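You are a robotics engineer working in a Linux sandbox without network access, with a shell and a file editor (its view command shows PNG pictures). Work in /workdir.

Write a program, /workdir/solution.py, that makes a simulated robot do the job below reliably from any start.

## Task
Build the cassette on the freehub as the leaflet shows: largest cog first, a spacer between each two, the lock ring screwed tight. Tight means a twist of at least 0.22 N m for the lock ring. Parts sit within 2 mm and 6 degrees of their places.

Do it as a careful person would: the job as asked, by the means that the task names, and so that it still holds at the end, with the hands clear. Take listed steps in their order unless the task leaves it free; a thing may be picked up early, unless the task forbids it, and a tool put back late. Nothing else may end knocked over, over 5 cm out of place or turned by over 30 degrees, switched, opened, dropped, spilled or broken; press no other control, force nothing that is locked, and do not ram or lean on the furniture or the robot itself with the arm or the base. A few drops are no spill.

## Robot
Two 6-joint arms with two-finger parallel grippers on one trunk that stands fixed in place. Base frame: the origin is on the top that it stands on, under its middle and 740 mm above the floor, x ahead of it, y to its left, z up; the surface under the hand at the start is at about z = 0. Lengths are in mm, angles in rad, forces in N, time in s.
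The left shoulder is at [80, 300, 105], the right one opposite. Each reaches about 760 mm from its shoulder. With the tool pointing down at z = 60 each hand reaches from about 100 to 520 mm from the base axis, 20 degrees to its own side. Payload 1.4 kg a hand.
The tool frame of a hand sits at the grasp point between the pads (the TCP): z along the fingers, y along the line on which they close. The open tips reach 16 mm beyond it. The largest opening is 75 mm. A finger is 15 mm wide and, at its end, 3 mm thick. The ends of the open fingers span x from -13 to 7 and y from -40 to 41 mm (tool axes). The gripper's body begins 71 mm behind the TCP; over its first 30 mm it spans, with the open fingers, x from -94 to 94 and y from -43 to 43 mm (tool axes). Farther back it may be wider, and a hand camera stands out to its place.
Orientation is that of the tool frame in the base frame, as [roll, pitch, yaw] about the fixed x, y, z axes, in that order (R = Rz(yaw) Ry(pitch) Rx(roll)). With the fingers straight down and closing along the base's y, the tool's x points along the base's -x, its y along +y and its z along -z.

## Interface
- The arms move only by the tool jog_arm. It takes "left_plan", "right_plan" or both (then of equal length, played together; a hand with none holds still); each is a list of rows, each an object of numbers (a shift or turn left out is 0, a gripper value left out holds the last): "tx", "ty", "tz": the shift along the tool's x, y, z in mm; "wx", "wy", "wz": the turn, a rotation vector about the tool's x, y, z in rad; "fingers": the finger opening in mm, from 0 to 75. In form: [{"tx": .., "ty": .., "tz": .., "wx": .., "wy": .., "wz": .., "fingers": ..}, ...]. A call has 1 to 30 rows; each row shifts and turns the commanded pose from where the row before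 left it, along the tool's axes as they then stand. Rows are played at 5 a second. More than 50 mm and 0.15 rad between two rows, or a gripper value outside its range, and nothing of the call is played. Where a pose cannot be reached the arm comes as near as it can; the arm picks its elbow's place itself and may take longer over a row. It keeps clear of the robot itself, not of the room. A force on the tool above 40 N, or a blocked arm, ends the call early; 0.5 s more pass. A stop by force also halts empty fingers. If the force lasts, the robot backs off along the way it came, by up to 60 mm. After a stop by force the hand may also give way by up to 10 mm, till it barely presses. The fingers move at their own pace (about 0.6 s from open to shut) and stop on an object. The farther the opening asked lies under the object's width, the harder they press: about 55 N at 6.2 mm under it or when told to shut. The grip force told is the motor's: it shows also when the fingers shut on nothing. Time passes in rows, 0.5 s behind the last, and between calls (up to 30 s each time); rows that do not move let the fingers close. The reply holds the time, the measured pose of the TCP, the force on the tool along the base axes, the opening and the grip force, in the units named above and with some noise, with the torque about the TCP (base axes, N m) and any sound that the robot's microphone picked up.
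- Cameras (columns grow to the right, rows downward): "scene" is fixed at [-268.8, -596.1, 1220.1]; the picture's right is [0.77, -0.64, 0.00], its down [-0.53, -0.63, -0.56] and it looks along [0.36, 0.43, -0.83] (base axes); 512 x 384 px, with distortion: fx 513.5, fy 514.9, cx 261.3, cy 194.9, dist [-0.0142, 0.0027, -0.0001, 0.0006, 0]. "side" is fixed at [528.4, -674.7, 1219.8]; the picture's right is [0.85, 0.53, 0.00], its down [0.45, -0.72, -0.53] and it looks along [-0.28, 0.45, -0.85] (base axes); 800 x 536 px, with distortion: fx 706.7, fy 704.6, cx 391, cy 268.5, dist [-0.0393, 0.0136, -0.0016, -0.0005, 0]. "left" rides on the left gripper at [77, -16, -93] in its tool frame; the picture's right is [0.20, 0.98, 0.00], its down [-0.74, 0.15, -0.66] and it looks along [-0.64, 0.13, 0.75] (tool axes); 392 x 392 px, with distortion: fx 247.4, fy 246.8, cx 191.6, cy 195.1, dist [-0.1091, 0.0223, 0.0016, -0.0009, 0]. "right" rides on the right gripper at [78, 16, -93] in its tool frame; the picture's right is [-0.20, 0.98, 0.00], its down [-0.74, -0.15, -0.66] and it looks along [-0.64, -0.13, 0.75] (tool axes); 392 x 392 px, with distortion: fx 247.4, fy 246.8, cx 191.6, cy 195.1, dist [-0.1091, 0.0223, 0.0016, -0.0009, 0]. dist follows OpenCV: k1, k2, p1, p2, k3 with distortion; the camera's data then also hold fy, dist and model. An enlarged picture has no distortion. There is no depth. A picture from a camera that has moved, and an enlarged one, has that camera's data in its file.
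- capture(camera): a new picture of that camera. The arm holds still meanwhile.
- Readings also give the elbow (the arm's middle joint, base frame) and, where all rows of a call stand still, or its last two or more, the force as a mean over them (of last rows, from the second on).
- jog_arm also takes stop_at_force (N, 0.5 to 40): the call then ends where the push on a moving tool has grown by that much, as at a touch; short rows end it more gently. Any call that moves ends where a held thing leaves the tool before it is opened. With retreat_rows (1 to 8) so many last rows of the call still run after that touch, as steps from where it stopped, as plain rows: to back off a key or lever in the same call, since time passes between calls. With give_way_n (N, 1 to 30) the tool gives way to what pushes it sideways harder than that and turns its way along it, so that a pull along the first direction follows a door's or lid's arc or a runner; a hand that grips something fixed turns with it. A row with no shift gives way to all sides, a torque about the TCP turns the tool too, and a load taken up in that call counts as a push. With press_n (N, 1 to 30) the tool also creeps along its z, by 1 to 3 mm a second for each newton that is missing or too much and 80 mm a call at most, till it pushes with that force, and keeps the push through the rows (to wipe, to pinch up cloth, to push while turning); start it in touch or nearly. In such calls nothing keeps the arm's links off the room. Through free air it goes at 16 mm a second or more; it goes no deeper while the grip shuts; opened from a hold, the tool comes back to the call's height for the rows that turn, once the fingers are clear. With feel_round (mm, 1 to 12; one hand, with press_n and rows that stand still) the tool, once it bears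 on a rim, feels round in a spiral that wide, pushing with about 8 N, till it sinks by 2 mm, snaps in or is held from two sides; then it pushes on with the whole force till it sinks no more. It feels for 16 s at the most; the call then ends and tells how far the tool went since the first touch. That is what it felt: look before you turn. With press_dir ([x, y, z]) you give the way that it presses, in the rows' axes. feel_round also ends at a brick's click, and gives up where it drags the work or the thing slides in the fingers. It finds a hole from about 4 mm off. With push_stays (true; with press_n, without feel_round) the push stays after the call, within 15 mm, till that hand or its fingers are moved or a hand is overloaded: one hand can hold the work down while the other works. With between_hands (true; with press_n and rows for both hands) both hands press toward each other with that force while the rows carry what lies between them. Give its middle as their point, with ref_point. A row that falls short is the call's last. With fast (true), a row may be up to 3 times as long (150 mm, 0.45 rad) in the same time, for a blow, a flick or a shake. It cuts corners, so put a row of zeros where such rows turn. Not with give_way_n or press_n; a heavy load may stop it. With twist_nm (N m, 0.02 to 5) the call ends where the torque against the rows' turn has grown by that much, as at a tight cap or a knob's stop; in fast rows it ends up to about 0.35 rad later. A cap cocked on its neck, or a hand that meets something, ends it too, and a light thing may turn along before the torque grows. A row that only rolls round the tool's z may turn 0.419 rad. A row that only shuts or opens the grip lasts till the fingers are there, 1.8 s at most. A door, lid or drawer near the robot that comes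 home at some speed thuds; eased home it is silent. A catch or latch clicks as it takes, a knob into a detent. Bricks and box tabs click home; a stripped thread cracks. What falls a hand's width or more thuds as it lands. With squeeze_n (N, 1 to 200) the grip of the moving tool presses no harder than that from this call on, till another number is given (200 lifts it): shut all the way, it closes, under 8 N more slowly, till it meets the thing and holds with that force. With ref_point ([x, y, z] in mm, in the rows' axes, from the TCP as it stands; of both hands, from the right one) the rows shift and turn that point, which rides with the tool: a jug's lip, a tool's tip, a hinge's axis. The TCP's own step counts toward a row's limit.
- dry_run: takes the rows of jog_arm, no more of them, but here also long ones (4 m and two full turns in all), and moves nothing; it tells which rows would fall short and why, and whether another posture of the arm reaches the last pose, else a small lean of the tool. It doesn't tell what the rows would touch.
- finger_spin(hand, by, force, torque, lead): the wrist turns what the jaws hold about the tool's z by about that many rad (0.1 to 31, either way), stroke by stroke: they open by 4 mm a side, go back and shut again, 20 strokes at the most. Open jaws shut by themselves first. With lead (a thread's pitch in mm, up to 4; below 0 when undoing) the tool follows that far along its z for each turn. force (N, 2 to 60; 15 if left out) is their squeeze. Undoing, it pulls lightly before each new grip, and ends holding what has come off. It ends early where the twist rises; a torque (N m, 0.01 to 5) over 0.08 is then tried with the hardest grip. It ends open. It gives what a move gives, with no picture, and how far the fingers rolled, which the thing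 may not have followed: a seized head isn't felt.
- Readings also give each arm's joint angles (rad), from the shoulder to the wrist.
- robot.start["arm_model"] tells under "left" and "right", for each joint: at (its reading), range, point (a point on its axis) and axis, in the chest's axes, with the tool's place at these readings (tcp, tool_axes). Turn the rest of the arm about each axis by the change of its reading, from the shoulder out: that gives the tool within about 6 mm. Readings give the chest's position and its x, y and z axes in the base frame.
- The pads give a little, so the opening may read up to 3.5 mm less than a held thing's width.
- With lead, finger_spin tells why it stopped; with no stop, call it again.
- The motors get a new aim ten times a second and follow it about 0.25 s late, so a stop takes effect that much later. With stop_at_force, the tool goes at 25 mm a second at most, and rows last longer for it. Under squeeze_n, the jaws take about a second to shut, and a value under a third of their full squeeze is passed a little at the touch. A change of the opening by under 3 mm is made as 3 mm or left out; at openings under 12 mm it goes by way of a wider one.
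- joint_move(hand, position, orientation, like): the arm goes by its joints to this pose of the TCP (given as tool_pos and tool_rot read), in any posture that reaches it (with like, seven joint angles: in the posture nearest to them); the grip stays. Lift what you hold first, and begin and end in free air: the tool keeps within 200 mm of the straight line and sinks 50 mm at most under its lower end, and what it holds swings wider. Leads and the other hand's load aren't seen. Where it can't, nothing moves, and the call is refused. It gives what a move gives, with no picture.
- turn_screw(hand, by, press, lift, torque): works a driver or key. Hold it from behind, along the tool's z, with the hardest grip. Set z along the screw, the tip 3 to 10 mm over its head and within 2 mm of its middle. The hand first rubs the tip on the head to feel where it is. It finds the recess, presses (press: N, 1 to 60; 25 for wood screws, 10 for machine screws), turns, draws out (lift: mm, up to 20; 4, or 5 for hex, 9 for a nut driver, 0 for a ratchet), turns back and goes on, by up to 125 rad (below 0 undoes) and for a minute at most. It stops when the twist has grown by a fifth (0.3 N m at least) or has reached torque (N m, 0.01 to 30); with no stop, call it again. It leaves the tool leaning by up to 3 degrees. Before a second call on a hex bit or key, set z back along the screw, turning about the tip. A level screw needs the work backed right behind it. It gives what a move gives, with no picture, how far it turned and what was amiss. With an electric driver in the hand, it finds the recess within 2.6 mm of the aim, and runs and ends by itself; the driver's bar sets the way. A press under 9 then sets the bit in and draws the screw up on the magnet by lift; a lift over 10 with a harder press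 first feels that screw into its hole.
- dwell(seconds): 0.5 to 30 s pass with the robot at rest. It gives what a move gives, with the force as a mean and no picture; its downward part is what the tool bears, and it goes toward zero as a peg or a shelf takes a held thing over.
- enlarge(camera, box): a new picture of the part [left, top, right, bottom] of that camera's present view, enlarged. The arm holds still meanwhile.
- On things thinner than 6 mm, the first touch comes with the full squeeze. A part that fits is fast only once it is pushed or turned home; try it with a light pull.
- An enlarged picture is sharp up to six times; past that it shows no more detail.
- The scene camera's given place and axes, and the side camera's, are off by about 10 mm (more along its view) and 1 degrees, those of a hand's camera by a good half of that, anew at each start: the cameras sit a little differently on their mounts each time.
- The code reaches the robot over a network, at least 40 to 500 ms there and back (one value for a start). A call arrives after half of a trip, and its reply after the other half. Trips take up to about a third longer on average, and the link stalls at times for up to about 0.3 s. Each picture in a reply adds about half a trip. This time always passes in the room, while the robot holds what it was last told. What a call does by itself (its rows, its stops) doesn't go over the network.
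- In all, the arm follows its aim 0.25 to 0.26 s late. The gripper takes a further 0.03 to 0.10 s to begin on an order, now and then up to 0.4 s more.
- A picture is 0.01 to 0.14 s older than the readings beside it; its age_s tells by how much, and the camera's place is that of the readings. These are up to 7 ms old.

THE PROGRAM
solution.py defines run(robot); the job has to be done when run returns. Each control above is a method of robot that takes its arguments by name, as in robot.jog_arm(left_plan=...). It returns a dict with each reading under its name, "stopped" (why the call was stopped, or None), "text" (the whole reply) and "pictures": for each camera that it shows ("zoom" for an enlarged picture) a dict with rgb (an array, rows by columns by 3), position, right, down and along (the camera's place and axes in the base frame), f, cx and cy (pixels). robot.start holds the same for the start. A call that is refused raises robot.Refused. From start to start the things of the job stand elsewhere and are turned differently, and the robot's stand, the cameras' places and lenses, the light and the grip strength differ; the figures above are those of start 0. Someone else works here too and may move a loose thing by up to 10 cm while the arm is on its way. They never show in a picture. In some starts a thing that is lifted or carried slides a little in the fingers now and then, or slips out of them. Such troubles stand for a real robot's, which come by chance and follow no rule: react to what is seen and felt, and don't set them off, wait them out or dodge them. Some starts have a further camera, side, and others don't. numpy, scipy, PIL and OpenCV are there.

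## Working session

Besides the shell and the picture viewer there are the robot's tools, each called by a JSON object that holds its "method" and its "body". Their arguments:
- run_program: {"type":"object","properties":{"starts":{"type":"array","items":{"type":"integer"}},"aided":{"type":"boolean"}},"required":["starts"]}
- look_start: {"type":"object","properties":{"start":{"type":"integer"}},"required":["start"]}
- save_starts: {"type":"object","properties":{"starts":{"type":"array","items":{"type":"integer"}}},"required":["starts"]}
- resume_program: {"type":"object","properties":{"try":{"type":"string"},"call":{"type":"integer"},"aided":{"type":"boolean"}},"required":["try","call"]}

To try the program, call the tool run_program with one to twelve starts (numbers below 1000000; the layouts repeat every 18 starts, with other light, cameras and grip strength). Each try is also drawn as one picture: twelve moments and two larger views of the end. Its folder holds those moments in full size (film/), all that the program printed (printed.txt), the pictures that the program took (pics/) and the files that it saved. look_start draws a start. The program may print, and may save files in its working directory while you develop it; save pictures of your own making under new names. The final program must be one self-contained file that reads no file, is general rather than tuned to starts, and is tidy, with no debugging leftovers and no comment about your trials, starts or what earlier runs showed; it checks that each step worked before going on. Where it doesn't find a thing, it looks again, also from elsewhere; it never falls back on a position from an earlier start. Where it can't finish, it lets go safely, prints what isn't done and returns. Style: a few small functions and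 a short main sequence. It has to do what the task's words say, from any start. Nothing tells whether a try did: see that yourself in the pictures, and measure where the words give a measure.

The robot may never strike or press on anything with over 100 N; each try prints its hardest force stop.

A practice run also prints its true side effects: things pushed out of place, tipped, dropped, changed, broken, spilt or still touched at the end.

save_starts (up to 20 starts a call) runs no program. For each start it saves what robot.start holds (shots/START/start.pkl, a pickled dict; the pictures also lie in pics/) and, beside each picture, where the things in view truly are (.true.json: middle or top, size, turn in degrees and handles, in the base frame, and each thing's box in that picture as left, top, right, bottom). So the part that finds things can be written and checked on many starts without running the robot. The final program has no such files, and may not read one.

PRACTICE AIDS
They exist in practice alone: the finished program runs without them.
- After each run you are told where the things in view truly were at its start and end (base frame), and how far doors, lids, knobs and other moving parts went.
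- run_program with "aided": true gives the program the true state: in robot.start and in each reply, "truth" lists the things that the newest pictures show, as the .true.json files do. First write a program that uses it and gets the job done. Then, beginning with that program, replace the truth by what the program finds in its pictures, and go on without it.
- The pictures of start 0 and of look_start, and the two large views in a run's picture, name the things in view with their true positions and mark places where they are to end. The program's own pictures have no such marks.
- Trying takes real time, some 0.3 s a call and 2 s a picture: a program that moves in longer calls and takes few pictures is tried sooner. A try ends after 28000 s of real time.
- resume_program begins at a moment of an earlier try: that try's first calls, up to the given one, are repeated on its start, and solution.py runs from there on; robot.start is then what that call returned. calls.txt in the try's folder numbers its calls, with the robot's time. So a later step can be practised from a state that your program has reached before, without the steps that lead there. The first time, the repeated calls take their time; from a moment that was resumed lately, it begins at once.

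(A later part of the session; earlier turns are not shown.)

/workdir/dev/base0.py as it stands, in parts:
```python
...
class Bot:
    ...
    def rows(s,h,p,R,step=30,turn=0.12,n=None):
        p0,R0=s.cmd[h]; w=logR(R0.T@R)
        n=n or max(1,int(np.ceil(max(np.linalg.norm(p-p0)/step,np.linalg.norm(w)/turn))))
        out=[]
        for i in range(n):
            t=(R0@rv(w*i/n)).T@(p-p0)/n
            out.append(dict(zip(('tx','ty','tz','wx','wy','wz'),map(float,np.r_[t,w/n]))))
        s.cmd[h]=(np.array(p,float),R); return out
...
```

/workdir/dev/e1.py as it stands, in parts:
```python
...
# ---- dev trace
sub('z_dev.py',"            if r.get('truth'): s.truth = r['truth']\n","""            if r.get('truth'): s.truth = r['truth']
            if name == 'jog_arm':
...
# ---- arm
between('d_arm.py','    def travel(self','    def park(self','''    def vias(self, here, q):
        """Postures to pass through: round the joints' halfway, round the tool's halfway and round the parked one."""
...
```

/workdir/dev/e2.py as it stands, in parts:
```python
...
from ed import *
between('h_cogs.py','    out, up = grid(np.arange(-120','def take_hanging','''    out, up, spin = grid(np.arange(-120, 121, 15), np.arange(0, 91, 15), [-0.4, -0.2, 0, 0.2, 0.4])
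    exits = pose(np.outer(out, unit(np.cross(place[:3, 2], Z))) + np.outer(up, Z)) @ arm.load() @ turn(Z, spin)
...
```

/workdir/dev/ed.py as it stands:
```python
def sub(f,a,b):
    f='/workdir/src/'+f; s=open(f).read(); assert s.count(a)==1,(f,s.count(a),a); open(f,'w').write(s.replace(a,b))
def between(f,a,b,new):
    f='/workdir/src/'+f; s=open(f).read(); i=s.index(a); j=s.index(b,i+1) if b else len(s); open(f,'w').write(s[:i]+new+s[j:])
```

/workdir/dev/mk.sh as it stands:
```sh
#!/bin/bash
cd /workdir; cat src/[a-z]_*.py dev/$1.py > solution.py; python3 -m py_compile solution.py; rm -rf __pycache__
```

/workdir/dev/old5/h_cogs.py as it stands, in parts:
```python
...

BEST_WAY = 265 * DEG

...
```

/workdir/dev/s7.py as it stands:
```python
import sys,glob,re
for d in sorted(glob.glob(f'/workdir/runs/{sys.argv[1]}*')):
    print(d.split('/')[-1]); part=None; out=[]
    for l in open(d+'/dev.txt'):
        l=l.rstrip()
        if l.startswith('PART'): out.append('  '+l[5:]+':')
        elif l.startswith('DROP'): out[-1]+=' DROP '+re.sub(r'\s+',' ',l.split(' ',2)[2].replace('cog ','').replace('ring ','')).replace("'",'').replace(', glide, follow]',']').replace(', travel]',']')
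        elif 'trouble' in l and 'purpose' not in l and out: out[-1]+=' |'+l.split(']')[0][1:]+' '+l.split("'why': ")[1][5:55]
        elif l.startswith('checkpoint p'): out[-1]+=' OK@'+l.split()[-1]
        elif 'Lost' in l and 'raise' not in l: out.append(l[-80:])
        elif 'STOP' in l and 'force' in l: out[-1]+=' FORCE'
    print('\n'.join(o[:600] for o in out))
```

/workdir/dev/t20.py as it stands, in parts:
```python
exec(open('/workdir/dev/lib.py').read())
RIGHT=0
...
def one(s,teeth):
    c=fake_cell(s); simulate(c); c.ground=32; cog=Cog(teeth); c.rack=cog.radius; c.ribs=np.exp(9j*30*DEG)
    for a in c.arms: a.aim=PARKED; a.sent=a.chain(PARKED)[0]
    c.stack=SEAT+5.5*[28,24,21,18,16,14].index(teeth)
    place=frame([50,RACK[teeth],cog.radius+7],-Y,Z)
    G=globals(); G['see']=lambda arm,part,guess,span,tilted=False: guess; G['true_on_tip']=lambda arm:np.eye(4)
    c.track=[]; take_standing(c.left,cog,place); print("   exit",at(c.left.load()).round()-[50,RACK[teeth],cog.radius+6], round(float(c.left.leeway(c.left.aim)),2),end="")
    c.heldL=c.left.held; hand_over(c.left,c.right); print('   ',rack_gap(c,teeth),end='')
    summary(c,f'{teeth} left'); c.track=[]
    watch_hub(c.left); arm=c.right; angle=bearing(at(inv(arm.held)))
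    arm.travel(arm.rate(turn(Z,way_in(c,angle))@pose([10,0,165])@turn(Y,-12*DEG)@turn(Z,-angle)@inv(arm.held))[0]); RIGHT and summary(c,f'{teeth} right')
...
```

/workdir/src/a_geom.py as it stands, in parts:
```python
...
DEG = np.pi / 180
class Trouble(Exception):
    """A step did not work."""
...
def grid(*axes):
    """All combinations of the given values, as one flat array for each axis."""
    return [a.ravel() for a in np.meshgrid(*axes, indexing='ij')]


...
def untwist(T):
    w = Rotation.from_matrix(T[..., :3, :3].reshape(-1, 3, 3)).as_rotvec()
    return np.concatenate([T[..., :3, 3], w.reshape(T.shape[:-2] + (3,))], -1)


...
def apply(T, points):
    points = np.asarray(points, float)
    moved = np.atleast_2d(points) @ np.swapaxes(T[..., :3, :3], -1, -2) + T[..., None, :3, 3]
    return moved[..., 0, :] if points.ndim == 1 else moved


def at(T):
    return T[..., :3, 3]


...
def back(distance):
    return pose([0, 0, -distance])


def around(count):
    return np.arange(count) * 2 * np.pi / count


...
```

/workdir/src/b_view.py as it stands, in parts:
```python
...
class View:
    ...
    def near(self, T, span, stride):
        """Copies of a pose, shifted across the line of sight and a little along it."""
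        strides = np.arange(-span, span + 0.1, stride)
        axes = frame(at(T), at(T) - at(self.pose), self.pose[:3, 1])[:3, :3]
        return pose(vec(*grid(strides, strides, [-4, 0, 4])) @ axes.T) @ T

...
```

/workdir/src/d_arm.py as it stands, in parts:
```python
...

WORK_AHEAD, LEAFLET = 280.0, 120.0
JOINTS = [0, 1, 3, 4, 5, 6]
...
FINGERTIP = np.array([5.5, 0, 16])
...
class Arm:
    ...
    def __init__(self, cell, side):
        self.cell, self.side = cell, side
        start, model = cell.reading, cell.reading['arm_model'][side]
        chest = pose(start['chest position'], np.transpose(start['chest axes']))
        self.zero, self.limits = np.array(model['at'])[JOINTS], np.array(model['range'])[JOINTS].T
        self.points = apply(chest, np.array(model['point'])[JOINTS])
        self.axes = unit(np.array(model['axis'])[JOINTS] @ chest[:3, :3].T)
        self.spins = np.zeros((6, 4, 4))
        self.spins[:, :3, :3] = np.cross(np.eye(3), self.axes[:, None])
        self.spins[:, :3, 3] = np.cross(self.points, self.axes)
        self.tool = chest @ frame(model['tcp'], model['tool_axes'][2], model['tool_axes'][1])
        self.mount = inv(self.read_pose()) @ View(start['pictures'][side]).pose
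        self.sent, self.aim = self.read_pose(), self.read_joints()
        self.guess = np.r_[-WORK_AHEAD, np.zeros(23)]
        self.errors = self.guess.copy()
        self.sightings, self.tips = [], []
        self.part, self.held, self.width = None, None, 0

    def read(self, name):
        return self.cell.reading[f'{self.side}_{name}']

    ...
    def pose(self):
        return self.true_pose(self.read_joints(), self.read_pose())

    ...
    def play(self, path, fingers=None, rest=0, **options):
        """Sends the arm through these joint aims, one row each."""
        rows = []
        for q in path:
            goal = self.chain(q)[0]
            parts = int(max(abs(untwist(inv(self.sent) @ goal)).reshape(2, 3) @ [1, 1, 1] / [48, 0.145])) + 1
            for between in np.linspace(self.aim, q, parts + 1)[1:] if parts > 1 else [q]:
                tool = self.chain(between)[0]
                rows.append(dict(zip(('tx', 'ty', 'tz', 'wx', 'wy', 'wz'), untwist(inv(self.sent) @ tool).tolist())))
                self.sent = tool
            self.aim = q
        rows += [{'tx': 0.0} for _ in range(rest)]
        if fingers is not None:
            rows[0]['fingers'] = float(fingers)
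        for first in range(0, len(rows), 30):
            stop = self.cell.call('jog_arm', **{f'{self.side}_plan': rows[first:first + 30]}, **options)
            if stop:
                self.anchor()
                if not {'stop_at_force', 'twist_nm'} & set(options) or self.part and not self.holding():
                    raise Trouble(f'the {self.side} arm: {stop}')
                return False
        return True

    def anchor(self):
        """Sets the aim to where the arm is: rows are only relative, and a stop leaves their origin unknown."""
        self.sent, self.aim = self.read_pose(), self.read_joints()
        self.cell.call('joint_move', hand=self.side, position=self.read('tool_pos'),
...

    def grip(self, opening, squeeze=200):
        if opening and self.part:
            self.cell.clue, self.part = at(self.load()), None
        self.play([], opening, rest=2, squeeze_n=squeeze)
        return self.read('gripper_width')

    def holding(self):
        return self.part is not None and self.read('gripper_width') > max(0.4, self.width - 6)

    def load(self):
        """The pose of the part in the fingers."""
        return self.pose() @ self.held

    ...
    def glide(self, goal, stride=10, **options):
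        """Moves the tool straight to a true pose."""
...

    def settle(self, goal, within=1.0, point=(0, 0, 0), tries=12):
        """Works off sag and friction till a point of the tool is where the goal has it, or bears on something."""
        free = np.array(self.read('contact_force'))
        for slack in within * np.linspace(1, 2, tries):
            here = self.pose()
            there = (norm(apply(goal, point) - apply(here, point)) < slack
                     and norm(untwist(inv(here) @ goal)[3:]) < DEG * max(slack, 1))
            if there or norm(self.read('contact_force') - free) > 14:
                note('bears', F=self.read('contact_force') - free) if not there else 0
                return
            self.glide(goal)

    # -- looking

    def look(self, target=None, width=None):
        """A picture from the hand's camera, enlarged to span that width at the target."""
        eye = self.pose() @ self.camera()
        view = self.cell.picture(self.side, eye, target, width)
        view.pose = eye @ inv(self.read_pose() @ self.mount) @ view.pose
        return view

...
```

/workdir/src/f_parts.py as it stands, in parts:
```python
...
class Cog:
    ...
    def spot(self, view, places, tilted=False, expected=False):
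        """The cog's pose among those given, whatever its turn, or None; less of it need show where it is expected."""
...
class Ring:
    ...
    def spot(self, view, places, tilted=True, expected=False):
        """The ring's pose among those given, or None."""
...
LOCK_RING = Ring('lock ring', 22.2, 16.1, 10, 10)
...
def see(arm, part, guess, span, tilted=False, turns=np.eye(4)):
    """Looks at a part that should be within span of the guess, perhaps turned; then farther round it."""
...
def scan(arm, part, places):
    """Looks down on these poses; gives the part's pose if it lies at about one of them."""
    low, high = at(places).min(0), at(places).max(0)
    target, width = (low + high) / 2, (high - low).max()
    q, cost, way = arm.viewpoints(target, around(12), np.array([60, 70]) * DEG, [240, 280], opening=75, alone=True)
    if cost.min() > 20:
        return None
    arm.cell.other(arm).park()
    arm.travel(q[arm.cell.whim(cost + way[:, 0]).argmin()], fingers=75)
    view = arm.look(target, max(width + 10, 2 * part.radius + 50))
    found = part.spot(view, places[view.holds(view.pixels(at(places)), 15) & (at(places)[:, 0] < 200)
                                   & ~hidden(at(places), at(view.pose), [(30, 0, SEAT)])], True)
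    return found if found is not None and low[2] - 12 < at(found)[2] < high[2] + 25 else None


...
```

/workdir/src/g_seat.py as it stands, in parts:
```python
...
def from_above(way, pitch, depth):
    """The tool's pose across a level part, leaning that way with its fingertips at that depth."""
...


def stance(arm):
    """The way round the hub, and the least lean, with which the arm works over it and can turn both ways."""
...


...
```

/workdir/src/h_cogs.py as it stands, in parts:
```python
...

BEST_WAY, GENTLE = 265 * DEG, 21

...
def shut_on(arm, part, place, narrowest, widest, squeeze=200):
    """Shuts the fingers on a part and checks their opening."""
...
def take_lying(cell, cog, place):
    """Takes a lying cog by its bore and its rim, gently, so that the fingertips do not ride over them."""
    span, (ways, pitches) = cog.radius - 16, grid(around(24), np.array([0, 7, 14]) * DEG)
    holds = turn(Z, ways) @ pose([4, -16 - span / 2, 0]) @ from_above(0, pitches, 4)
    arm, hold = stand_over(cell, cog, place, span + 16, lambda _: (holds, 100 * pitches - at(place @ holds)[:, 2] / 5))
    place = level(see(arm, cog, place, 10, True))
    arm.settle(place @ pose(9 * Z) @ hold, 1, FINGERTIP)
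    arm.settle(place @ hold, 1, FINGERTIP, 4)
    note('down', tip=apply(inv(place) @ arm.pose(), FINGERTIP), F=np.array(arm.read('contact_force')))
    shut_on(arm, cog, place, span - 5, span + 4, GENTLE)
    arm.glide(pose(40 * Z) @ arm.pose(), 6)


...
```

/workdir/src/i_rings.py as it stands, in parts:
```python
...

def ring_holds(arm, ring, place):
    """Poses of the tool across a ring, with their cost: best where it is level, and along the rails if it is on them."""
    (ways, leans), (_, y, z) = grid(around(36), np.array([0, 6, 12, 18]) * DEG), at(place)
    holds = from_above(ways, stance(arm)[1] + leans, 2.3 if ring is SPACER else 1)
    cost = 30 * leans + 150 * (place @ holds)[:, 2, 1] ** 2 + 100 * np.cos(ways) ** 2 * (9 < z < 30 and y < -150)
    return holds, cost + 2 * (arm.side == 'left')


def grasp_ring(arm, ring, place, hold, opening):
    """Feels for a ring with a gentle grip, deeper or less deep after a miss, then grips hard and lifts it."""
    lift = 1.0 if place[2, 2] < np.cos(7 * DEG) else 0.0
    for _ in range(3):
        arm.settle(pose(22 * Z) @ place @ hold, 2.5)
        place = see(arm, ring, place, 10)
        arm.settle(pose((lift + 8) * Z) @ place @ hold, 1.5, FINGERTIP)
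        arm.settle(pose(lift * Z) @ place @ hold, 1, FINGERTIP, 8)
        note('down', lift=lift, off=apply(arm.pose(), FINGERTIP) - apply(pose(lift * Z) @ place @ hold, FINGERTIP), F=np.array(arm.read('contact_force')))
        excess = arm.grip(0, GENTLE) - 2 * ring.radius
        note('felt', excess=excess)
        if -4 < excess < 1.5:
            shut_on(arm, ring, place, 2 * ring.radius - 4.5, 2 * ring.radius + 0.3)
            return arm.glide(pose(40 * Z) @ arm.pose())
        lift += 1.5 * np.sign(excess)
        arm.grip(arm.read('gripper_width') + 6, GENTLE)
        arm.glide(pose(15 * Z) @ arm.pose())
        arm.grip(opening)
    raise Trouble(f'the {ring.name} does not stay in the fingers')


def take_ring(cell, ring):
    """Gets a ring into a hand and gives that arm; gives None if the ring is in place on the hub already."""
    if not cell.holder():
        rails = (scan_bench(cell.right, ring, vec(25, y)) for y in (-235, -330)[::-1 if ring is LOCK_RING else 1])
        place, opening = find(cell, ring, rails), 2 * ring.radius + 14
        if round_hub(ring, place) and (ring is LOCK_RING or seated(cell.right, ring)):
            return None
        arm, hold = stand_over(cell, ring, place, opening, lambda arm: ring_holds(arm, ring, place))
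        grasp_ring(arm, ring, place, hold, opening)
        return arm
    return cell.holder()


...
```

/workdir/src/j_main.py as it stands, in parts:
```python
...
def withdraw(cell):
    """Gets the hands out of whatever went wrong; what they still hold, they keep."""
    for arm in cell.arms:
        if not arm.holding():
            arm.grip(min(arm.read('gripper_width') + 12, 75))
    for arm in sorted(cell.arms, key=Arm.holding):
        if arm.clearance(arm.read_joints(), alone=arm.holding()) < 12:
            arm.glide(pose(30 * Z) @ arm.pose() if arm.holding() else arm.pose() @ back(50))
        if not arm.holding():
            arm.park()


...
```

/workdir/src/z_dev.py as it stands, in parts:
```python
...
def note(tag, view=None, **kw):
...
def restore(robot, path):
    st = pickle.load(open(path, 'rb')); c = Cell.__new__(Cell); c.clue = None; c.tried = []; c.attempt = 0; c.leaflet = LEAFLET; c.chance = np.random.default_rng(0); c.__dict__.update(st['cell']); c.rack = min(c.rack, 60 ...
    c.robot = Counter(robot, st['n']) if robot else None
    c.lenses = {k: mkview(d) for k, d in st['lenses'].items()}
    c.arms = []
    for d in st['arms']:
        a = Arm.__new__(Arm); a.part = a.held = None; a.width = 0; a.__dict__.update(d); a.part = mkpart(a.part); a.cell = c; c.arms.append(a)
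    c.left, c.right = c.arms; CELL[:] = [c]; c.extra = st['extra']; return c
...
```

```bash
cd /workdir; python3 - <<'E'
import pickle,numpy as np
np.set_printoptions(precision=2,suppress=True,linewidth=200)
T=pickle.load(open('runs/037_start14/trace.pkl','rb'))
for n,side,st,F,p,sent,q in T:
    if 742<=n<=747 or 783<=n<=815: print(n,side[0],st[-3:],np.round(F),np.round(p),np.round(sent-p),np.array(q)[[0,1,3,4,5,6]])
E
```

```text
742 r ['glide', 'follow', 'play'] [-1. -0.  9.] [ 320. -136.   30.] [ -3.  -4. -16.] [ 0.5   0.1   2.09  0.91  1.22 -1.95]
743 r ['glide', 'follow', 'play'] [-2. -2. 16.] [ 320. -136.   30.] [ -4.  -5. -24.] [ 0.5   0.1   2.1   0.9   1.22 -1.95]
744 r ['glide', 'follow', 'play'] [-1. -2. 21.] [ 319. -135.   29.] [ -6.  -7. -32.] [ 0.51  0.1   2.1   0.9   1.22 -1.94]
745 r ['grasp_ring', 'grip', 'play'] [-2. -0. 17.] [ 327. -126.   28.] [-13. -16. -31.] [ 0.51  0.1   2.11  0.84  1.2  -1.96]
746 r ['grasp_ring', 'grip', 'play'] [1. 0. 2.] [ 326. -126.   25.] [-12. -15. -27.] [ 0.5   0.11  2.11  0.84  1.19 -1.96]
783 l ['glide', 'follow', 'play'] [ -0.   8. -18.] [ 306. -153.   34.] [-12.  10.  46.] [ 1.12  1.04  0.62  1.42  1.46 -1.62]
784 l ['glide', 'follow', 'play'] [  8.  -4. -13.] [ 307. -154.   35.] [-12.  -3.  49.] [ 1.12  1.04  0.61  1.42  1.47 -1.61]
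785 l ['glide', 'follow', 'play'] [  3.   8. -18.] [ 307. -155.   35.] [-11. -14.  54.] [ 1.13  1.04  0.61  1.41  1.47 -1.61]
786 l ['glide', 'follow', 'play'] [  4.   8. -16.] [ 307. -156.   35.] [-11. -25.  58.] [ 1.13  1.04  0.61  1.41  1.47 -1.61]
787 l ['glide', 'follow', 'play'] [  6.   1. -13.] [ 307. -157.   36.] [-12. -36.  63.] [ 1.13  1.03  0.62  1.4   1.47 -1.61]
788 l ['glide', 'follow', 'play'] [-3.  5. -2.] [ 294. -200.  102.] [ 1. -3.  1.] [ 1.16  0.93  0.59  1.28  1.41 -1.47]
789 l ['glide', 'follow', 'play'] [-1.  1. -0.] [ 304. -176.   44.] [  4.   5. -13.] [ 1.14  1.    0.66  1.31  1.44 -1.61]
790 l ['glide', 'follow', 'play'] [-2.  4.  0.] [ 307. -169.   35.] [  4.   8. -17.] [ 1.13  1.01  0.68  1.31  1.46 -1.61]
791 l ['glide', 'follow', 'play'] [-2. -0.  3.] [ 307. -169.   35.] [  4.   9. -21.] [ 1.13  1.01  0.67  1.31  1.46 -1.61]
792 l ['glide', 'follow', 'play'] [ 1. -4.  6.] [ 307. -170.   35.] [  4.  12. -25.] [ 1.13  1.02  0.66  1.32  1.46 -1.61]
793 l ['glide', 'follow', 'play'] [-3.  2.  6.] [ 307. -169.   34.] [  5.  14. -27.] [ 1.13  1.02  0.65  1.33  1.46 -1.61]
794 l ['glide', 'follow', 'play'] [ 1. -4.  8.] [ 307. -170.   34.] [  5.  16. -30.] [ 1.13  1.02  0.66  1.33  1.46 -1.61]
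795 l ['glide', 'follow', 'play'] [ 1. -6.  8.] [ 307. -170.   34.] [  5.  18. -33.] [ 1.13  1.02  0.66  1.32  1.46 -1.61]
796 l ['grasp_ring', 'grip', 'play'] [-3.  3.  4.] [ 308. -154.   24.] [  4.   3. -24.] [ 1.13  1.03  0.68  1.36  1.49 -1.6 ]
797 l ['grasp_ring', 'grip', 'play'] [-2.  2.  4.] [ 308. -155.   23.] [  4.   3. -23.] [ 1.13  1.04  0.66  1.37  1.49 -1.6 ]
798 l ['glide', 'follow', 'play'] [-2.  4. -1.] [ 308. -154.   24.] [ 4.  2. -9.] [ 1.13  1.08  0.58  1.42  1.49 -1.6 ]
799 l ['grasp_ring', 'grip', 'play'] [-1.  1.  1.] [ 310. -158.   27.] [  3.   6. -11.] [ 1.13  1.08  0.57  1.42  1.49 -1.64]
800 l ['glide', 'follow', 'play'] [-11.  22.   7.] [ 308. -156.   23.] [ 2. -5. 18.] [ 1.13  1.11  0.52  1.47  1.49 -1.64]
802 l ['withdraw', 'grip', 'play'] [-1.  1.  1.] [ 309. -160.   28.] [-1.  3. -5.] [ 1.13  1.11  0.51  1.46  1.49 -1.67]
803 r ['withdraw', 'grip', 'play'] [ 0.  0. -1.] [ 365. -296.  253.] [-1. -4.  1.] [ 0.01 -0.14  1.5   1.2   1.57  0.02]
804 l ['glide', 'follow', 'play'] [-1.  1.  2.] [ 309. -160.   29.] [ 24. -40.  37.] [ 1.14  1.11  0.5   1.47  1.51 -1.66]
806 l ['withdraw', 'grip', 'play'] [-4. 11. -0.] [ 309. -160.   30.] [ 0.  0. -0.] [ 1.14  1.1   0.51  1.47  1.51 -1.68]
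807 r ['withdraw', 'grip', 'play'] [ 0. -0. -0.] [ 365. -296.  253.] [-1. -4.  1.] [ 0.01 -0.14  1.5   1.2   1.57  0.02]
808 l ['glide', 'follow', 'play'] [ 3. -5.  0.] [ 306. -157.   21.] [ 5.  0. 55.] [ 1.16  1.12  0.52  1.47  1.55 -1.67]
810 l ['withdraw', 'grip', 'play'] [-2.  4. -2.] [ 307. -162.   30.] [-2.  5. -8.] [ 1.16  1.1   0.52  1.46  1.55 -1.67]
811 r ['withdraw', 'grip', 'play'] [-0.  0.  0.] [ 365. -296.  253.] [-1. -4.  1.] [ 0.01 -0.14  1.5   1.2   1.57  0.02]
812 l ['glide', 'follow', 'play'] [-13.  32.  -3.] [ 304. -163.   28.] [ 5.  0. 44.] [ 1.23  1.14  0.5   1.47  1.76 -1.6 ]
814 l ['withdraw', 'grip', 'play'] [ 1. -3.  2.] [ 306. -164.   32.] [-2.  2. -5.] [ 1.23  1.14  0.49  1.47  1.76 -1.61]
815 r ['withdraw', 'grip', 'play'] [ 1. -1. -0.] [ 365. -296.  253.] [-1. -4.  1.] [ 0.01 -0.14  1.5   1.2   1.57  0.02]
```

```bash
cd /workdir; cat > dev/e3.py <<'E'
import sys; sys.path.insert(0,'/workdir/dev')
from ed import *
between('d_arm.py','    def settle(self','    # -- looking','''    def lead(self):
        """How far the aim lies ahead of the tool; against an obstacle, the push grows with it."""
        return at(self.sent) - self.read('tool_pos')

    def settle(self, goal, within=1.0, point=(0, 0, 0), tries=12, push=28):
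        """Works off sag and friction till a point of the tool is where the goal has it, or the tool is held back."""
        lead = self.lead()
        for slack in within * np.linspace(1, 2, tries):
            here = self.pose()
            there = (norm(apply(goal, point) - apply(here, point)) < slack
                     and norm(untwist(inv(here) @ goal)[3:]) < DEG * max(slack, 1))
            if there or norm(self.lead() - lead) > push:
                note('bears', lead=self.lead() - lead, F=np.array(self.read('contact_force')), push=push) if not there else 0
                return
            self.glide(goal)

    def touch_down(self, goal):
        """Lowers the fingertips to the goal, or with a light push onto what lies in their way."""
        self.settle(pose(8 * Z) @ goal, 1.5, FINGERTIP)
        self.settle(goal, 1, FINGERTIP, 8, push=11)

''')
sub('d_arm.py','''        self.play([], opening, rest=2, squeeze_n=squeeze)
        return self.read('gripper_width')
''','''        self.play([], opening, rest=2, squeeze_n=squeeze)
        return self.read('gripper_width')

    def loosen(self):
        """Eases the push and the grip, opening so little that the fingers cannot wedge in a gap."""
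        self.anchor()
        if self.opening == 0 or self.read('gripper_width') < self.opening - 4:
            self.grip(np.clip(self.read('gripper_width') + (-4 if self.opening else 7), 1, 75), GENTLE)
''')
sub('d_arm.py',"            rows[0]['fingers'] = float(fingers)","            rows[0]['fingers'] = self.opening = float(fingers)")
sub('d_arm.py',"self.part, self.held, self.width = None, None, 0","self.part, self.held, self.width, self.opening = None, None, 0, self.read('gripper_width')")
sub('d_arm.py',"WORK_AHEAD, LEAFLET = 280.0, 120.0","WORK_AHEAD, LEAFLET, GENTLE = 280.0, 120.0, 21")
sub('h_cogs.py',"BEST_WAY, GENTLE = 265 * DEG, 21","BEST_WAY = 265 * DEG")
sub('z_dev.py',"a.width = 0;","a.width = a.opening = 0;")
sub('h_cogs.py','''    arm.settle(place @ pose(9 * Z) @ hold, 1, FINGERTIP)
    arm.settle(place @ hold, 1, FINGERTIP, 4)
''','''    arm.touch_down(place @ hold)
''')
sub('h_cogs.py',"    arm.glide(pose(40 * Z) @ arm.pose(), 6)","    arm.glide(pose(50 * Z) @ arm.pose(), 6)")
sub('j_main.py',"            arm.grip(min(arm.read('gripper_width') + 12, 75))\n    for","            arm.loosen()\n    for")
between('i_rings.py','def ring_holds','def take_ring','''def ring_holds(arm, ring, place):
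    """Poses of the tool across a ring, with their cost: best where it is level, and along the rails if on them."""
    ways, leans = grid(around(36), np.array([0, 6, 12, 18]) * DEG)
    on_rails = 9 < at(place)[2] < 30 and at(place)[1] < -150
    holds = from_above(ways, stance(arm)[1] + leans, 1 if ring is LOCK_RING else 2.3 if on_rails else 3.8)
    cost = 30 * leans + 300 * (place @ holds)[:, 2, 1] ** 2 + 200 * on_rails * np.cos(ways) ** 2
    return holds, cost + 2 * (arm.side == 'left')


def feel_for_ring(arm, ring, place, hold, opening):
    """Closes gently on a ring, each time less deep while the fingers catch on what it lies on; gives its pose."""
    for lift in np.array([0, 1.5, 3]) + (place[2, 2] < np.cos(7 * DEG)):
        arm.settle(pose(22 * Z) @ place @ hold, 2.5)
        arm.grip(opening)
        place = see(arm, ring, place, 10)
        arm.touch_down(pose(lift * Z) @ place @ hold)
        note('down', lift=lift, off=apply(arm.pose(), FINGERTIP) - apply(pose(lift * Z) @ place @ hold, FINGERTIP), F=np.array(arm.read('contact_force')))
        excess = arm.grip(0, GENTLE) - 2 * ring.radius
        note('felt', excess=excess)
        if -4 < excess < 1.5:
            return place
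        if excess < 0:
            break
        arm.loosen()
    raise Trouble(f'the {arm.side} hand did not get hold of the {ring.name}')


''')
sub('i_rings.py','''        grasp_ring(arm, ring, place, hold, opening)
''','''        shut_on(arm, ring, feel_for_ring(arm, ring, place, hold, opening), 2 * ring.radius - 4.5, 2 * ring.radius + 0.3)
        arm.glide(pose(45 * Z) @ arm.pose())
''')
sub('f_parts.py','''    return found if found is not None and low[2] - 12 < at(found)[2] < high[2] + 25 else None
''','''    if found is None or not low[2] - 12 < at(found)[2] < high[2] + 25:
        return None
    view = arm.look(at(found), 2 * part.radius + 30)
    sharper = part.spot(view, view.near(found, 3, 1.5), True)
    return found if sharper is None else sharper
''')
E
python3 dev/e3.py; sed -i "s/G\['see'\]=lambda arm,part,guess,span,tilted=False: guess/G['see']=lambda arm,part,guess,*a: guess/" dev/t20.py; dev/mk.sh xh; python3 dev/t20.py | tail -4 | sed 's/zmin.*left://'
```

```text
   exit [-120.      0.     71.39] 0.23    rackgap 48 hubgap 62  rows 43 len 730 direct 481 zmax 279 x -103..50 tilt
   exit [-105.      0.     71.45] 0.27    rackgap 48 hubgap 37  rows 33 len 539 direct 394 zmax 227 x -80..50 tilt
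   exit [-105.      0.     56.49] 0.28    rackgap 48 hubgap 33  rows 40 len 763 direct 578 zmax 215 x -80..50 tilt
   exit [-90.     0.    55.53] 0.26    rackgap 100 hubgap 36  rows 28 len 482 direct 357 zmax 212 x -80..50 tilt
```

{"method": "resume_program", "body": {"try": "036_start14", "call": 699}}

```text
start 14: the program ran to its end; ended at 1678 s after 100 calls; force stops 0; side effects: none; picture: runs/038_start14/film.png
truly, at the start (base frame, mm): twenty-eight tooth cog middle [340.0, 443.0, 65.0], turned 90.0 degrees; cog spacer middle [270.0, -50.0, 17.0], turned -90.0 degrees; twenty-four tooth cog middle [340.0, 343.0, 57.0], turned 90.0 degrees; cog spacer middle [269.0, -136.0, 14.0], turned -82.0 degrees; twenty-one tooth cog middle [340.0, 543.0, 50.0], turned 90.0 degrees; cog spacer middle [270.0, -200.0, 17.0], turned -90.0 degrees; eighteen tooth cog middle [339.0, 295.0, 44.0], turned 0.0 degrees; cog spacer middle [360.0, -50.0, 17.0], turned -90.0 degrees; sixteen tooth cog middle [339.0, 395.0, 40.0], turned 0.0 degrees; cog spacer middle [360.0, -125.0, 17.0], turned -90.0 degrees; fourteen tooth cog middle [338.0, 495.0, 36.0], turned 0.0 degrees; lock ring middle [360.0, -200.0, 20.0], turned -90.0 degrees; enamel mug middle [630.0, -430.0, 40.0], turned -76.0 degrees; leaflet middle [552.0, 28.0, 133.0], turned -90.0 degrees
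truly, at the end (base frame, mm): twenty-eight tooth cog middle [290.0, 150.0, 93.0], turned 34.0 degrees; twenty-four tooth cog middle [290.0, 150.0, 99.0], turned -169.0 degrees; cog spacer middle [290.0, 150.0, 118.0], turned 50.0 degrees; twenty-one tooth cog middle [290.0, 150.0, 104.0], turned 110.0 degrees; cog spacer middle [290.0, 150.0, 112.0], turned -118.0 degrees; eighteen tooth cog middle [290.0, 150.0, 110.0], turned 29.0 degrees; cog spacer middle [290.0, 150.0, 96.0], turned 75.0 degrees; sixteen tooth cog middle [290.0, 149.0, 115.0], turned -172.0 degrees; cog spacer middle [290.0, 150.0, 101.0], turned -74.0 degrees; fourteen tooth cog middle [289.0, 150.0, 121.0], turned -171.0 degrees; lock ring middle [360.0, -200.0, 20.0], turned -90.0 degrees; enamel mug middle [630.0, -430.0, 40.0], turned -76.0 degrees; leaflet middle [563.0, 27.0, 133.0], turned -92.0 degrees
DONE 799 1677.7
```

```bash
cd /workdir; awk '/PART 9/,/PART 10/' runs/038_start14/dev.txt | cut -c1-170 | grep -v "'share': 0.[0-3]"
```

```text
PART 9 spacer
[704] ring {'T': [35.4, -270.8, 3.5, -3.0, -15.0, -0.3], 'score': 0.95, 'share': 0.85}
[705] ring {'T': [35.3, -270.6, 4.5, -2.1, -15.9, -0.2], 'score': 0.97, 'share': 0.91}
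[708] choice {'side': 'left', 'cost': 4.94, 'way': 8.87, 'lean': 18.0}
[711] ring {'T': [30.9, -271.1, 5.0, -0.0, -14.6, -0.0], 'score': 0.91, 'share': 0.86}
[718] down {'lift': 1.0, 'off': [-0.54, 0.41, -0.42], 'F': [0.5, -1.8, 0.1]}
[719] felt {'excess': -0.8}
[720] shut {'w': 41.5, 'name': 'spacer'}
[723] ring {'T': [17.3, -15.4, 161.1, -10.9, 2.5, 135.9], 'score': 0.99, 'share': 0.92}
[724] tip {'T': [3.1, -0.2, 69.2, -0.0, -0.0, 0.0], 'share': 0.48}
[726] ring {'T': [1.8, 1.6, 150.1, -6.1, -9.5, 0.5], 'score': 0.99, 'share': 0.92}
[738] above {'miss': 0.66, 'held': [5.4, 0.9, 12.3, -45.6, -156.7, 7.2]}
[739] hook {'place': [0.09, 0.34, 125.39], 'F': [0.03, 0.14, -0.5]}
[740] hook {'place': [0.51, 0.73, 120.04], 'F': [-1.66, 0.71, 2.9]}
[741] hook {'place': [-0.05, -0.19, 119.72], 'F': [3.12, 1.08, 2.0]}
[742] sink {'name': 'spacer', 'place': [2.58, -0.35, 119.87], 'F': [-2.4, 2.5, 4.7]}
[745] tip {'T': [1.6, -0.8, 69.2, 0.0, 0.0, -0.0], 'share': 0.61}
[745] seated {'name': 'spacer', 'dz': -0.31, 'share': 0.87}
rows 66
checkpoint p10 745
PART 10 14T cog
```

```bash
cd /workdir; dev/mk.sh xe
```

```text
(no output)
```

{"method": "run_program", "body": {"starts": [200,201,202,204]}}

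```text
start 200: the program ran to its end; ended at 2567 s after 1260 calls; force stops 22, the hardest at 47 N; side effects: none; picture: runs/039_start200/film.png
truly, at the start (base frame, mm): twenty-eight tooth cog middle [340.0, 393.0, 65.0], turned 90.0 degrees; cog spacer middle [270.0, -100.0, 17.0], turned -90.0 degrees; twenty-four tooth cog middle [340.0, 293.0, 57.0], turned 90.0 degrees; cog spacer middle [270.0, -175.0, 17.0], turned -90.0 degrees; twenty-one tooth cog middle [340.0, 493.0, 50.0], turned 90.0 degrees; cog spacer middle [268.0, -238.0, 14.0], turned -95.0 degrees; eighteen tooth cog middle [339.0, 245.0, 44.0], turned 0.0 degrees; cog spacer middle [358.0, -108.0, 17.0], turned -92.0 degrees; sixteen tooth cog middle [339.0, 345.0, 40.0], turned 0.0 degrees; cog spacer middle [359.0, -175.0, 17.0], turned -88.0 degrees; fourteen tooth cog middle [338.0, 445.0, 36.0], turned 0.0 degrees; lock ring middle [360.0, -250.0, 20.0], turned -90.0 degrees; leaflet middle [551.0, 83.0, 133.0], turned -101.0 degrees; enamel mug middle [630.0, -480.0, 40.0], turned -76.0 degrees
truly, at the end (base frame, mm): twenty-eight tooth cog middle [290.0, 101.0, 93.0], turned 148.0 degrees; cog spacer middle [295.0, 46.0, 8.0], turned 148.0 degrees; twenty-four tooth cog middle [290.0, 100.0, 99.0], turned -50.0 degrees; cog spacer middle [290.0, 100.0, 107.0], turned -118.0 degrees; twenty-one tooth cog middle [290.0, 101.0, 104.0], turned -170.0 degrees; cog spacer middle [290.0, 101.0, 101.0], turned -130.0 degrees; eighteen tooth cog middle [290.0, 101.0, 110.0], turned -170.0 degrees; cog spacer middle [419.0, 275.0, 2.0], turned -15.0 degrees; sixteen tooth cog middle [339.0, 345.0, 40.0], turned 0.0 degrees; cog spacer middle [290.0,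 101.0, 96.0], turned -50.0 degrees; fourteen tooth cog middle [338.0, 445.0, 36.0], turned 0.0 degrees; lock ring middle [360.0, -250.0, 20.0], turned -90.0 degrees; leaflet middle [551.0, 83.0, 133.0], turned -101.0 degrees; enamel mug middle [630.0, -480.0, 40.0], turned -76.0 degrees
force on the tool passed its limit at 43 N (the readings are from after the stop); the commanded pose is now the measured one; trying again
dropped on purpose; trying again
dropped on purpose; trying again
the right arm: stopped in row 2 (right hand): the force on the tool passed its limit at 44 N (the readings are from after the stop); the commanded pose is now the measured one; trying again
the right arm: stopped in row 2 (right hand): the force on the tool passed its limit at 46 N (the readings are from after the stop); the commanded pose is now the measured one; trying again
the right arm: stopped in row 2 (right hand): the force on the tool passed its limit at 44 N (the readings are from after the stop); the commanded pose is now the measured one; trying again
the right arm: stopped in row 2 (right hand): the force on the tool passed its limit at 43 N (the readings are from after the stop); the commanded pose is now the measured one; trying again
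the right arm: stopped in row 2 (right hand): the force on the tool passed its limit at 42 N (the readings are from after the stop); the commanded pose is now the measured one; trying again
the right arm: stopped in row 2 (right hand): the force on the tool passed its limit at 43 N (the readings are from after the stop); the commanded pose is now the measured one; trying again
the right arm: stopped in row 2 (right hand): the force on the tool passed its limit at 42 N (the readings are from after the stop); the commanded pose is now the measured one; trying again
the right arm: stopped in row 2 (right hand): the force on the tool passed its limit at 44 N (the readings are from after the stop); the commanded pose is now the measured one; trying again
the right arm: stopped in row 2 (right hand): the force on the tool passed its limit at 42 N (the readings are from after the stop); the commanded pose is now the measured one; trying again
no room for the right arm; trying again
the right arm: stopped in row 2 (right hand): the force on the tool passed its limit at 42 N (the readings are from after the stop); the commanded pose is now the measured one; trying again
the right arm: stopped in row 2 (right hand): the force on the tool passed its limit at 43 N (the readings are from after the stop); the commanded pose is now the measured one; trying again
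no room for the right arm; trying again
no room for the right arm; trying again
no room for the right arm; trying again
FAILED Lost('it went wrong too many times')

start 201: the program ran to its end; ended at 2077 s after 1014 calls; force stops 1, the hardest at 45 N; side effects: cs cog24 was dropped, not set down; cs cog21 was dropped, not set down; cs cog28 was dropped, not set down; picture: runs/039_start201/film.png
truly, at the start (base frame, mm): twenty-eight tooth cog middle [340.0, 393.0, 65.0], turned 90.0 degrees; cog spacer middle [276.0, -102.0, 17.0], turned -90.0 degrees; twenty-four tooth cog middle [340.0, 293.0, 57.0], turned 90.0 degrees; cog spacer middle [274.0, -184.0, 14.0], turned -90.0 degrees; twenty-one tooth cog middle [340.0, 493.0, 50.0], turned 90.0 degrees; cog spacer middle [270.0, -250.0, 17.0], turned -90.0 degrees; eighteen tooth cog middle [339.0, 245.0, 44.0], turned 0.0 degrees; cog spacer middle [360.0, -100.0, 17.0], turned -90.0 degrees; sixteen tooth cog middle [339.0, 345.0, 40.0], turned 0.0 degrees; cog spacer middle [363.0, -164.0, 14.0], turned -89.0 degrees; fourteen tooth cog middle [338.0, 445.0, 36.0], turned 0.0 degrees; lock ring middle [360.0, -250.0, 20.0], turned -90.0 degrees; leaflet middle [559.0, 82.0, 133.0], turned -74.0 degrees; enamel mug middle [630.0, -480.0, 40.0], turned -76.0 degrees
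truly, at the end (base frame, mm): twenty-eight tooth cog middle [289.0, 100.0, 93.0], turned 29.0 degrees; cog spacer middle [290.0, 100.0, 101.0], turned -112.0 degrees; twenty-four tooth cog middle [289.0, 100.0, 99.0], turned 150.0 degrees; cog spacer middle [290.0, 100.0, 118.0], turned 2.0 degrees; twenty-one tooth cog middle [290.0, 100.0, 104.0], turned -9.0 degrees; cog spacer middle [290.0, 100.0, 112.0], turned -171.0 degrees; eighteen tooth cog middle [289.0, 100.0, 110.0], turned -170.0 degrees; cog spacer middle [290.0, 100.0, 96.0], turned -144.0 degrees; sixteen tooth cog middle [290.0, 100.0, 115.0], turned 31.0 degrees; cog spacer middle [290.0, 100.0, 107.0], turned -9.0 degrees; fourteen tooth cog middle [327.0, 462.0, 44.0], turned -57.0 degrees; lock ring middle [360.0, -250.0, 20.0], turned -90.0 degrees; leaflet middle [559.0, 82.0, 133.0], turned -74.0 degrees
dropped on purpose; trying again
the right hand did not get hold of the spacer; trying again
dropped on purpose; trying again
the right hand did not get hold of the spacer; trying again
dropped on purpose; trying again
dropped on purpose; trying again
the right arm: stopped in row 10 (right hand): the held thing left the tool; the commanded pose is now the measured one; trying again
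dropped on purpose; trying again
the left arm: stopped in row 18 (left hand): the held thing left the tool; the commanded pose is now the measured one; trying again
the left arm: stopped in row 3 (left hand): the force on the tool passed its limit at 45 N (the readings are from after the stop); the commanded pose is now the measured one; trying again
the right arm: stopped in row 5 (right hand): the held thing left the tool; the commanded pose is now the measured one; trying again
dropped on purpose; trying again
dropped on purpose; trying again
dropped on purpose; trying again
dropped on purpose; trying again
dropped on purpose; trying again
dropped on purpose; trying again
FAILED Lost('the 14T cog is nowhere to be seen')

start 202: the program ran to its end; ended at 2085 s after 1005 calls; force stops 0; side effects: none; picture: runs/039_start202/film.png
truly, at the start (base frame, mm): twenty-eight tooth cog middle [340.0, 293.0, 65.0], turned 90.0 degrees; cog spacer middle [269.0, -213.0, 14.0], turned -81.0 degrees; twenty-four tooth cog middle [340.0, 193.0, 57.0], turned 90.0 degrees; cog spacer middle [270.0, -275.0, 17.0], turned -90.0 degrees; twenty-one tooth cog middle [340.0, 393.0, 50.0], turned 90.0 degrees; cog spacer middle [268.0, -339.0, 14.0], turned -88.0 degrees; eighteen tooth cog middle [339.0, 145.0, 44.0], turned 0.0 degrees; cog spacer middle [360.0, -200.0, 17.0], turned -104.0 degrees; sixteen tooth cog middle [339.0, 245.0, 40.0], turned 0.0 degrees; cog spacer middle [360.0, -275.0, 17.0], turned -90.0 degrees; fourteen tooth cog middle [338.0, 345.0, 36.0], turned 0.0 degrees; lock ring middle [364.0, -349.0, 20.0], turned -89.0 degrees; leaflet middle [535.0, -74.0, 133.0], turned -91.0 degrees; enamel mug middle [630.0, -580.0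, 40.0], turned -76.0 degrees; small enamel tin middle [630.0, 580.0, 36.0], turned -110.0 degrees
truly, at the end (base frame, mm): twenty-eight tooth cog middle [290.0, 0.0, 93.0], turned -170.0 degrees; cog spacer middle [290.0, -1.0, 118.0], turned -136.0 degrees; twenty-four tooth cog middle [289.0, 0.0, 98.0], turned -169.0 degrees; cog spacer middle [290.0, 0.0, 112.0], turned -122.0 degrees; twenty-one tooth cog middle [290.0, 0.0, 104.0], turned 31.0 degrees; cog spacer middle [290.0, 0.0, 107.0], turned 55.0 degrees; eighteen tooth cog middle [289.0, 0.0, 109.0], turned -170.0 degrees; cog spacer middle [290.0, 0.0, 96.0], turned 96.0 degrees; sixteen tooth cog middle [289.0, 0.0, 115.0], turned -170.0 degrees; cog spacer middle [290.0, 0.0, 101.0], turned 122.0 degrees; fourteen tooth cog middle [290.0, 0.0, 120.0], turned 69.0 degrees; lock ring middle [290.0, 0.0, 126.0], turned 16.0 degrees; leaflet middle [535.0, -74.0, 133.0], turned -91.0 degrees; enamel mug middle [630.0, -580.0, 40.0], turned -76.0 degrees; small enamel tin middle [630.0, 580.0, 36.0], turned -110.0 degrees
dropped on purpose; trying again
dropped on purpose; trying again
dropped on purpose; trying again
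dropped on purpose; trying again
the spacer does not sit on the stack; trying again
dropped on purpose; trying again
dropped on purpose; trying again
dropped on purpose; trying again
dropped on purpose; trying again
dropped on purpose; trying again
dropped on purpose; trying again
dropped on purpose; trying again
dropped on purpose; trying again
DONE 1005 2084.8

start 204: the program ran to its end; ended at 3064 s after 1296 calls; force stops 0; side effects: none; picture: runs/039_start204/film.png
truly, at the start (base frame, mm): twenty-eight tooth cog middle [340.0, 343.0, 65.0], turned 90.0 degrees; cog spacer middle [267.0, -161.0, 14.0], turned -94.0 degrees; twenty-four tooth cog middle [340.0, 243.0, 57.0], turned 90.0 degrees; cog spacer middle [266.0, -235.0, 14.0], turned -86.0 degrees; twenty-one tooth cog middle [340.0, 443.0, 50.0], turned 90.0 degrees; cog spacer middle [270.0, -300.0, 17.0], turned -90.0 degrees; eighteen tooth cog middle [339.0, 195.0, 44.0], turned 0.0 degrees; cog spacer middle [354.0, -161.0, 14.0], turned -90.0 degrees; sixteen tooth cog middle [339.0, 295.0, 40.0], turned 0.0 degrees; cog spacer middle [360.0, -225.0, 17.0], turned -90.0 degrees; fourteen tooth cog middle [338.0, 395.0, 36.0], turned 0.0 degrees; lock ring middle [360.0, -300.0, 20.0], turned -90.0 degrees; leaflet middle [584.0, 112.0, 133.0], turned -93.0 degrees; enamel mug middle [630.0, -530.0, 40.0], turned -76.0 degrees; small enamel tin middle [630.0, 630.0, 36.0], turned -110.0 degrees
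truly, at the end (base frame, mm): twenty-eight tooth cog middle [290.0, 51.0, 93.0], turned 32.0 degrees; cog spacer middle [290.0, 50.0, 107.0], turned -89.0 degrees; twenty-four tooth cog middle [290.0, 50.0, 99.0], turned -12.0 degrees; cog spacer middle [290.0, 50.0, 118.0], turned -138.0 degrees; twenty-one tooth cog middle [290.0, 50.0, 104.0], turned -173.0 degrees; cog spacer middle [290.0, 50.0, 112.0], turned 56.0 degrees; eighteen tooth cog middle [290.0, 50.0, 110.0], turned -174.0 degrees; cog spacer middle [290.0, 50.0, 101.0], turned 111.0 degrees; sixteen tooth cog middle [290.0, 50.0, 115.0], turned -171.0 degrees; cog spacer middle [290.0, 50.0, 96.0], turned 61.0 degrees; fourteen tooth cog middle [290.0, 50.0, 121.0], turned -171.0 degrees; lock ring middle [290.0, 50.0, 127.0], turned -162.0 degrees; leaflet middle [584.0, 112.0, 133.0], turned -93.0 degrees; enamel mug middle [630.0, -530.0, 40.0], turned -76.0 degrees
dropped on purpose; trying again
the left arm: stopped in row 4 (left hand): the held thing left the tool; the commanded pose is now the measured one; trying again
the left hand did not get hold of the 28T cog; trying again
dropped on purpose; trying again
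dropped on purpose; trying again
dropped on purpose; trying again
dropped on purpose; trying again
the right arm did not get there; trying again
the right arm did not get there; trying again
the right arm did not get there; trying again
the right arm: stopped in row 11 (right hand): the held thing left the tool; the commanded pose is now the measured one; trying again
dropped on purpose; trying again
dropped on purpose; trying again
dropped on purpose; trying again
dropped on purpose; trying again
the spacer does not sit on the stack; trying again
dropped on purpose; trying again
dropped on purpose; trying again
DONE 1296 3063.5
```

```bash
cd /workdir; python3 dev/s7.py 039
```

```text
039_start200
  0 28T cog: DROP left [ 47. 293. 89.] tilt 87 [take_cog, take_standing] OK@121
  1 spacer: DROP right [ 4. 4. 148.] tilt 10 [bring_ring, settle] OK@188
  2 24T cog: DROP right [-80. -92. 198.] tilt 62 [persist, add_cog, thread_cog] |240 left arm: stopped in row 5 (left hand): the held t OK@305
  3 spacer: DROP right [ 17. 7. 169.] tilt 11 [add_spacer, hook_spacer, bring_ring] OK@393
  4 21T cog: DROP right [ 1. 3. 140.] tilt 12 [thread_cog, settle] OK@466
  5 spacer: DROP right [ 19. -63. 174.] tilt 16 [add_spacer, hook_spacer, bring_ring] FORCE |514 right arm: stopped in row 2 (right hand): the forc FORCE |538 right arm: stopped in row 2 (right hand): the forc FORCE |563 right arm: stopped in row 2 (right hand): the forc FORCE |589 right arm: stopped in row 2 (right hand): the forc FORCE |615 right arm: stopped in row 2 (right hand): the forc FORCE |641 right arm: stopped in row 2 (right hand): the forc FORCE |666 right arm: stopped in row 2 (right hand): the forc FORCE |692 right arm: stopped in row 2 (right hand): the forc FORCE |718 right a
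  6 18T cog: DROP right [ 1. 3. 136.] tilt 12 [thread_cog, settle] OK@880
  7 spacer: DROP right [ 45. 11. 180.] tilt 14 [add_spacer, hook_spacer, bring_ring] FORCE |951 right arm: stopped in row 2 (right hand): the forc FORCE |978 right arm: stopped in row 2 (right hand): the forc FORCE |1002 right arm: stopped in row 2 (right hand): the forc FORCE |1026 right arm: stopped in row 2 (right hand): the forc FORCE |1052 right arm: stopped in row 2 (right hand): the forc FORCE |1086 right arm: stopped in row 2 (right hand): the forc FORCE |1112 right arm: stopped in row 2 (right hand): the forc FORCE |1138 right arm: stopped in row 2 (right hand): the forc FORCE |1164 r
<run_path>.Lost: it went wrong too many times
039_start201
  0 28T cog: DROP left [-58. -49. 202.] tilt 64 [hand_over, show_cog, choose] OK@133
  1 spacer: |172 right hand did not get hold of the spacer'} DROP right [ 0. 2. 131.] tilt 11 [add_spacer, hook_spacer] |228 right hand did not get hold of the spacer'} OK@264
  2 24T cog: DROP left [-62. -44. 207.] tilt 69 [hand_over, show_cog, choose] OK@353
  3 spacer: DROP right [ 15. -75. 166.] tilt 13 [add_spacer, hook_spacer, bring_ring] |399 right arm: stopped in row 10 (right hand): the hel OK@437
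  4 21T cog: DROP left [-54. 392. 116.] tilt 88 [hand_over, show_cog, choose] |474 left arm: stopped in row 18 (left hand): the held  FORCE |490 left arm: stopped in row 3 (left hand): the force  |514 right arm: stopped in row 5 (right hand): the held OK@590
  5 spacer: DROP right [ 2. 6. 146.] tilt 11 [bring_ring, settle] OK@624
  6 18T cog: DROP right [-11. -9. 171.] tilt 17 [persist, add_cog, thread_cog] OK@724
  7 spacer: DROP right [ 9. -13. 162.] tilt 7 [add_spacer, hook_spacer, bring_ring] OK@783
  8 16T cog: DROP left [-46. 119. 174.] tilt 82 [hand_over, show_cog, choose] OK@848
  9 spacer: DROP left [106. -33. 111.] tilt 2 [add_spacer, hook_spacer, bring_ring] OK@918
  10 14T cog: DROP left [ 44. 339. 69.] tilt 90 [take_cog, take_standing]
<run_path>.Lost: the 14T cog is nowhere to be seen
039_start202
  0 28T cog: DROP right [ 1. 3. 133.] tilt 12 [add_cog, thread_cog] OK@116
  1 spacer: DROP right [ -1. 2. 140.] tilt 11 [bring_ring, settle] OK@174
  2 24T cog: DROP right [-20. -5. 168.] tilt 27 [persist, add_cog, thread_cog] OK@279
  3 spacer: DROP right [ 66. -256. 63.] tilt 2 [add_spacer, hook_spacer, bring_ring] |340 spacer does not sit on the stack'} OK@375
  4 21T cog: DROP left [-54. 393. 117.] tilt 87 [hand_over, show_cog, choose] OK@441
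  5 spacer: DROP right [ -22. -272. 46.] tilt 1 [add_spacer, take_ring] OK@490
  6 18T cog: DROP right [ 1. 3. 132.] tilt 12 [add_cog, thread_cog] OK@552
  7 spacer: DROP right [ -18. -190. 123.] tilt 4 [add_spacer, hook_spacer, bring_ring] OK@608
  8 16T cog: DROP right [ 1. 3. 139.] tilt 12 [thread_cog, settle] OK@672
  9 spacer: DROP right [ 3. 3. 145.] tilt 11 [bring_ring, settle] OK@702
  10 14T cog: DROP right [-42. -4. 189.] tilt 48 [persist, add_cog, thread_cog] OK@818
  11 lock ring: DROP right [ 1. 6. 152.] tilt 1 [bring_ring, settle] OK@1004
039_start204
  0 28T cog: DROP right [-76. -57. 173.] tilt 68 [persist, add_cog, thread_cog] |110 left arm: stopped in row 4 (left hand): the held t |142 left hand did not get hold of the 28T cog'} OK@206
  1 spacer: DROP right [ 70. -273. 49.] tilt 1 [add_spacer, take_ring] OK@277
  2 24T cog: DROP right [-35. -17. 176.] tilt 35 [persist, add_cog, thread_cog] OK@398
  3 spacer: DROP right [ 65. -149. 96.] tilt 9 [add_spacer, hook_spacer, bring_ring] OK@461
  4 21T cog: DROP right [ 1. -1. 130.] tilt 11 [add_cog, thread_cog] |512 right arm did not get there'} |519 right arm did not get there'} |526 right arm did not get there'} |531 right arm: stopped in row 11 (right hand): the hel OK@629
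  5 spacer: DROP right [ -19. -197. 63.] tilt 9 [add_spacer, hook_spacer, bring_ring] OK@680
  6 18T cog: OK@726
  7 spacer: DROP right [ -23. -282. 51.] tilt 11 [add_spacer, hook_spacer, bring_ring] OK@774
  8 16T cog: DROP right [ -0. 3. 134.] tilt 12 [add_cog, thread_cog] OK@841
  9 spacer: DROP right [ 6. -84. 168.] tilt 20 [add_spacer, hook_spacer, bring_ring] |914 spacer does not sit on the stack'} OK@922
  10 14T cog: DROP right [ 1. 3. 137.] tilt 12 [thread_cog, settle] OK@1106
  11 lock ring: DROP right [ 65. -351. 51.] tilt 2 [add_lock_ring, take_ring] OK@1295
```

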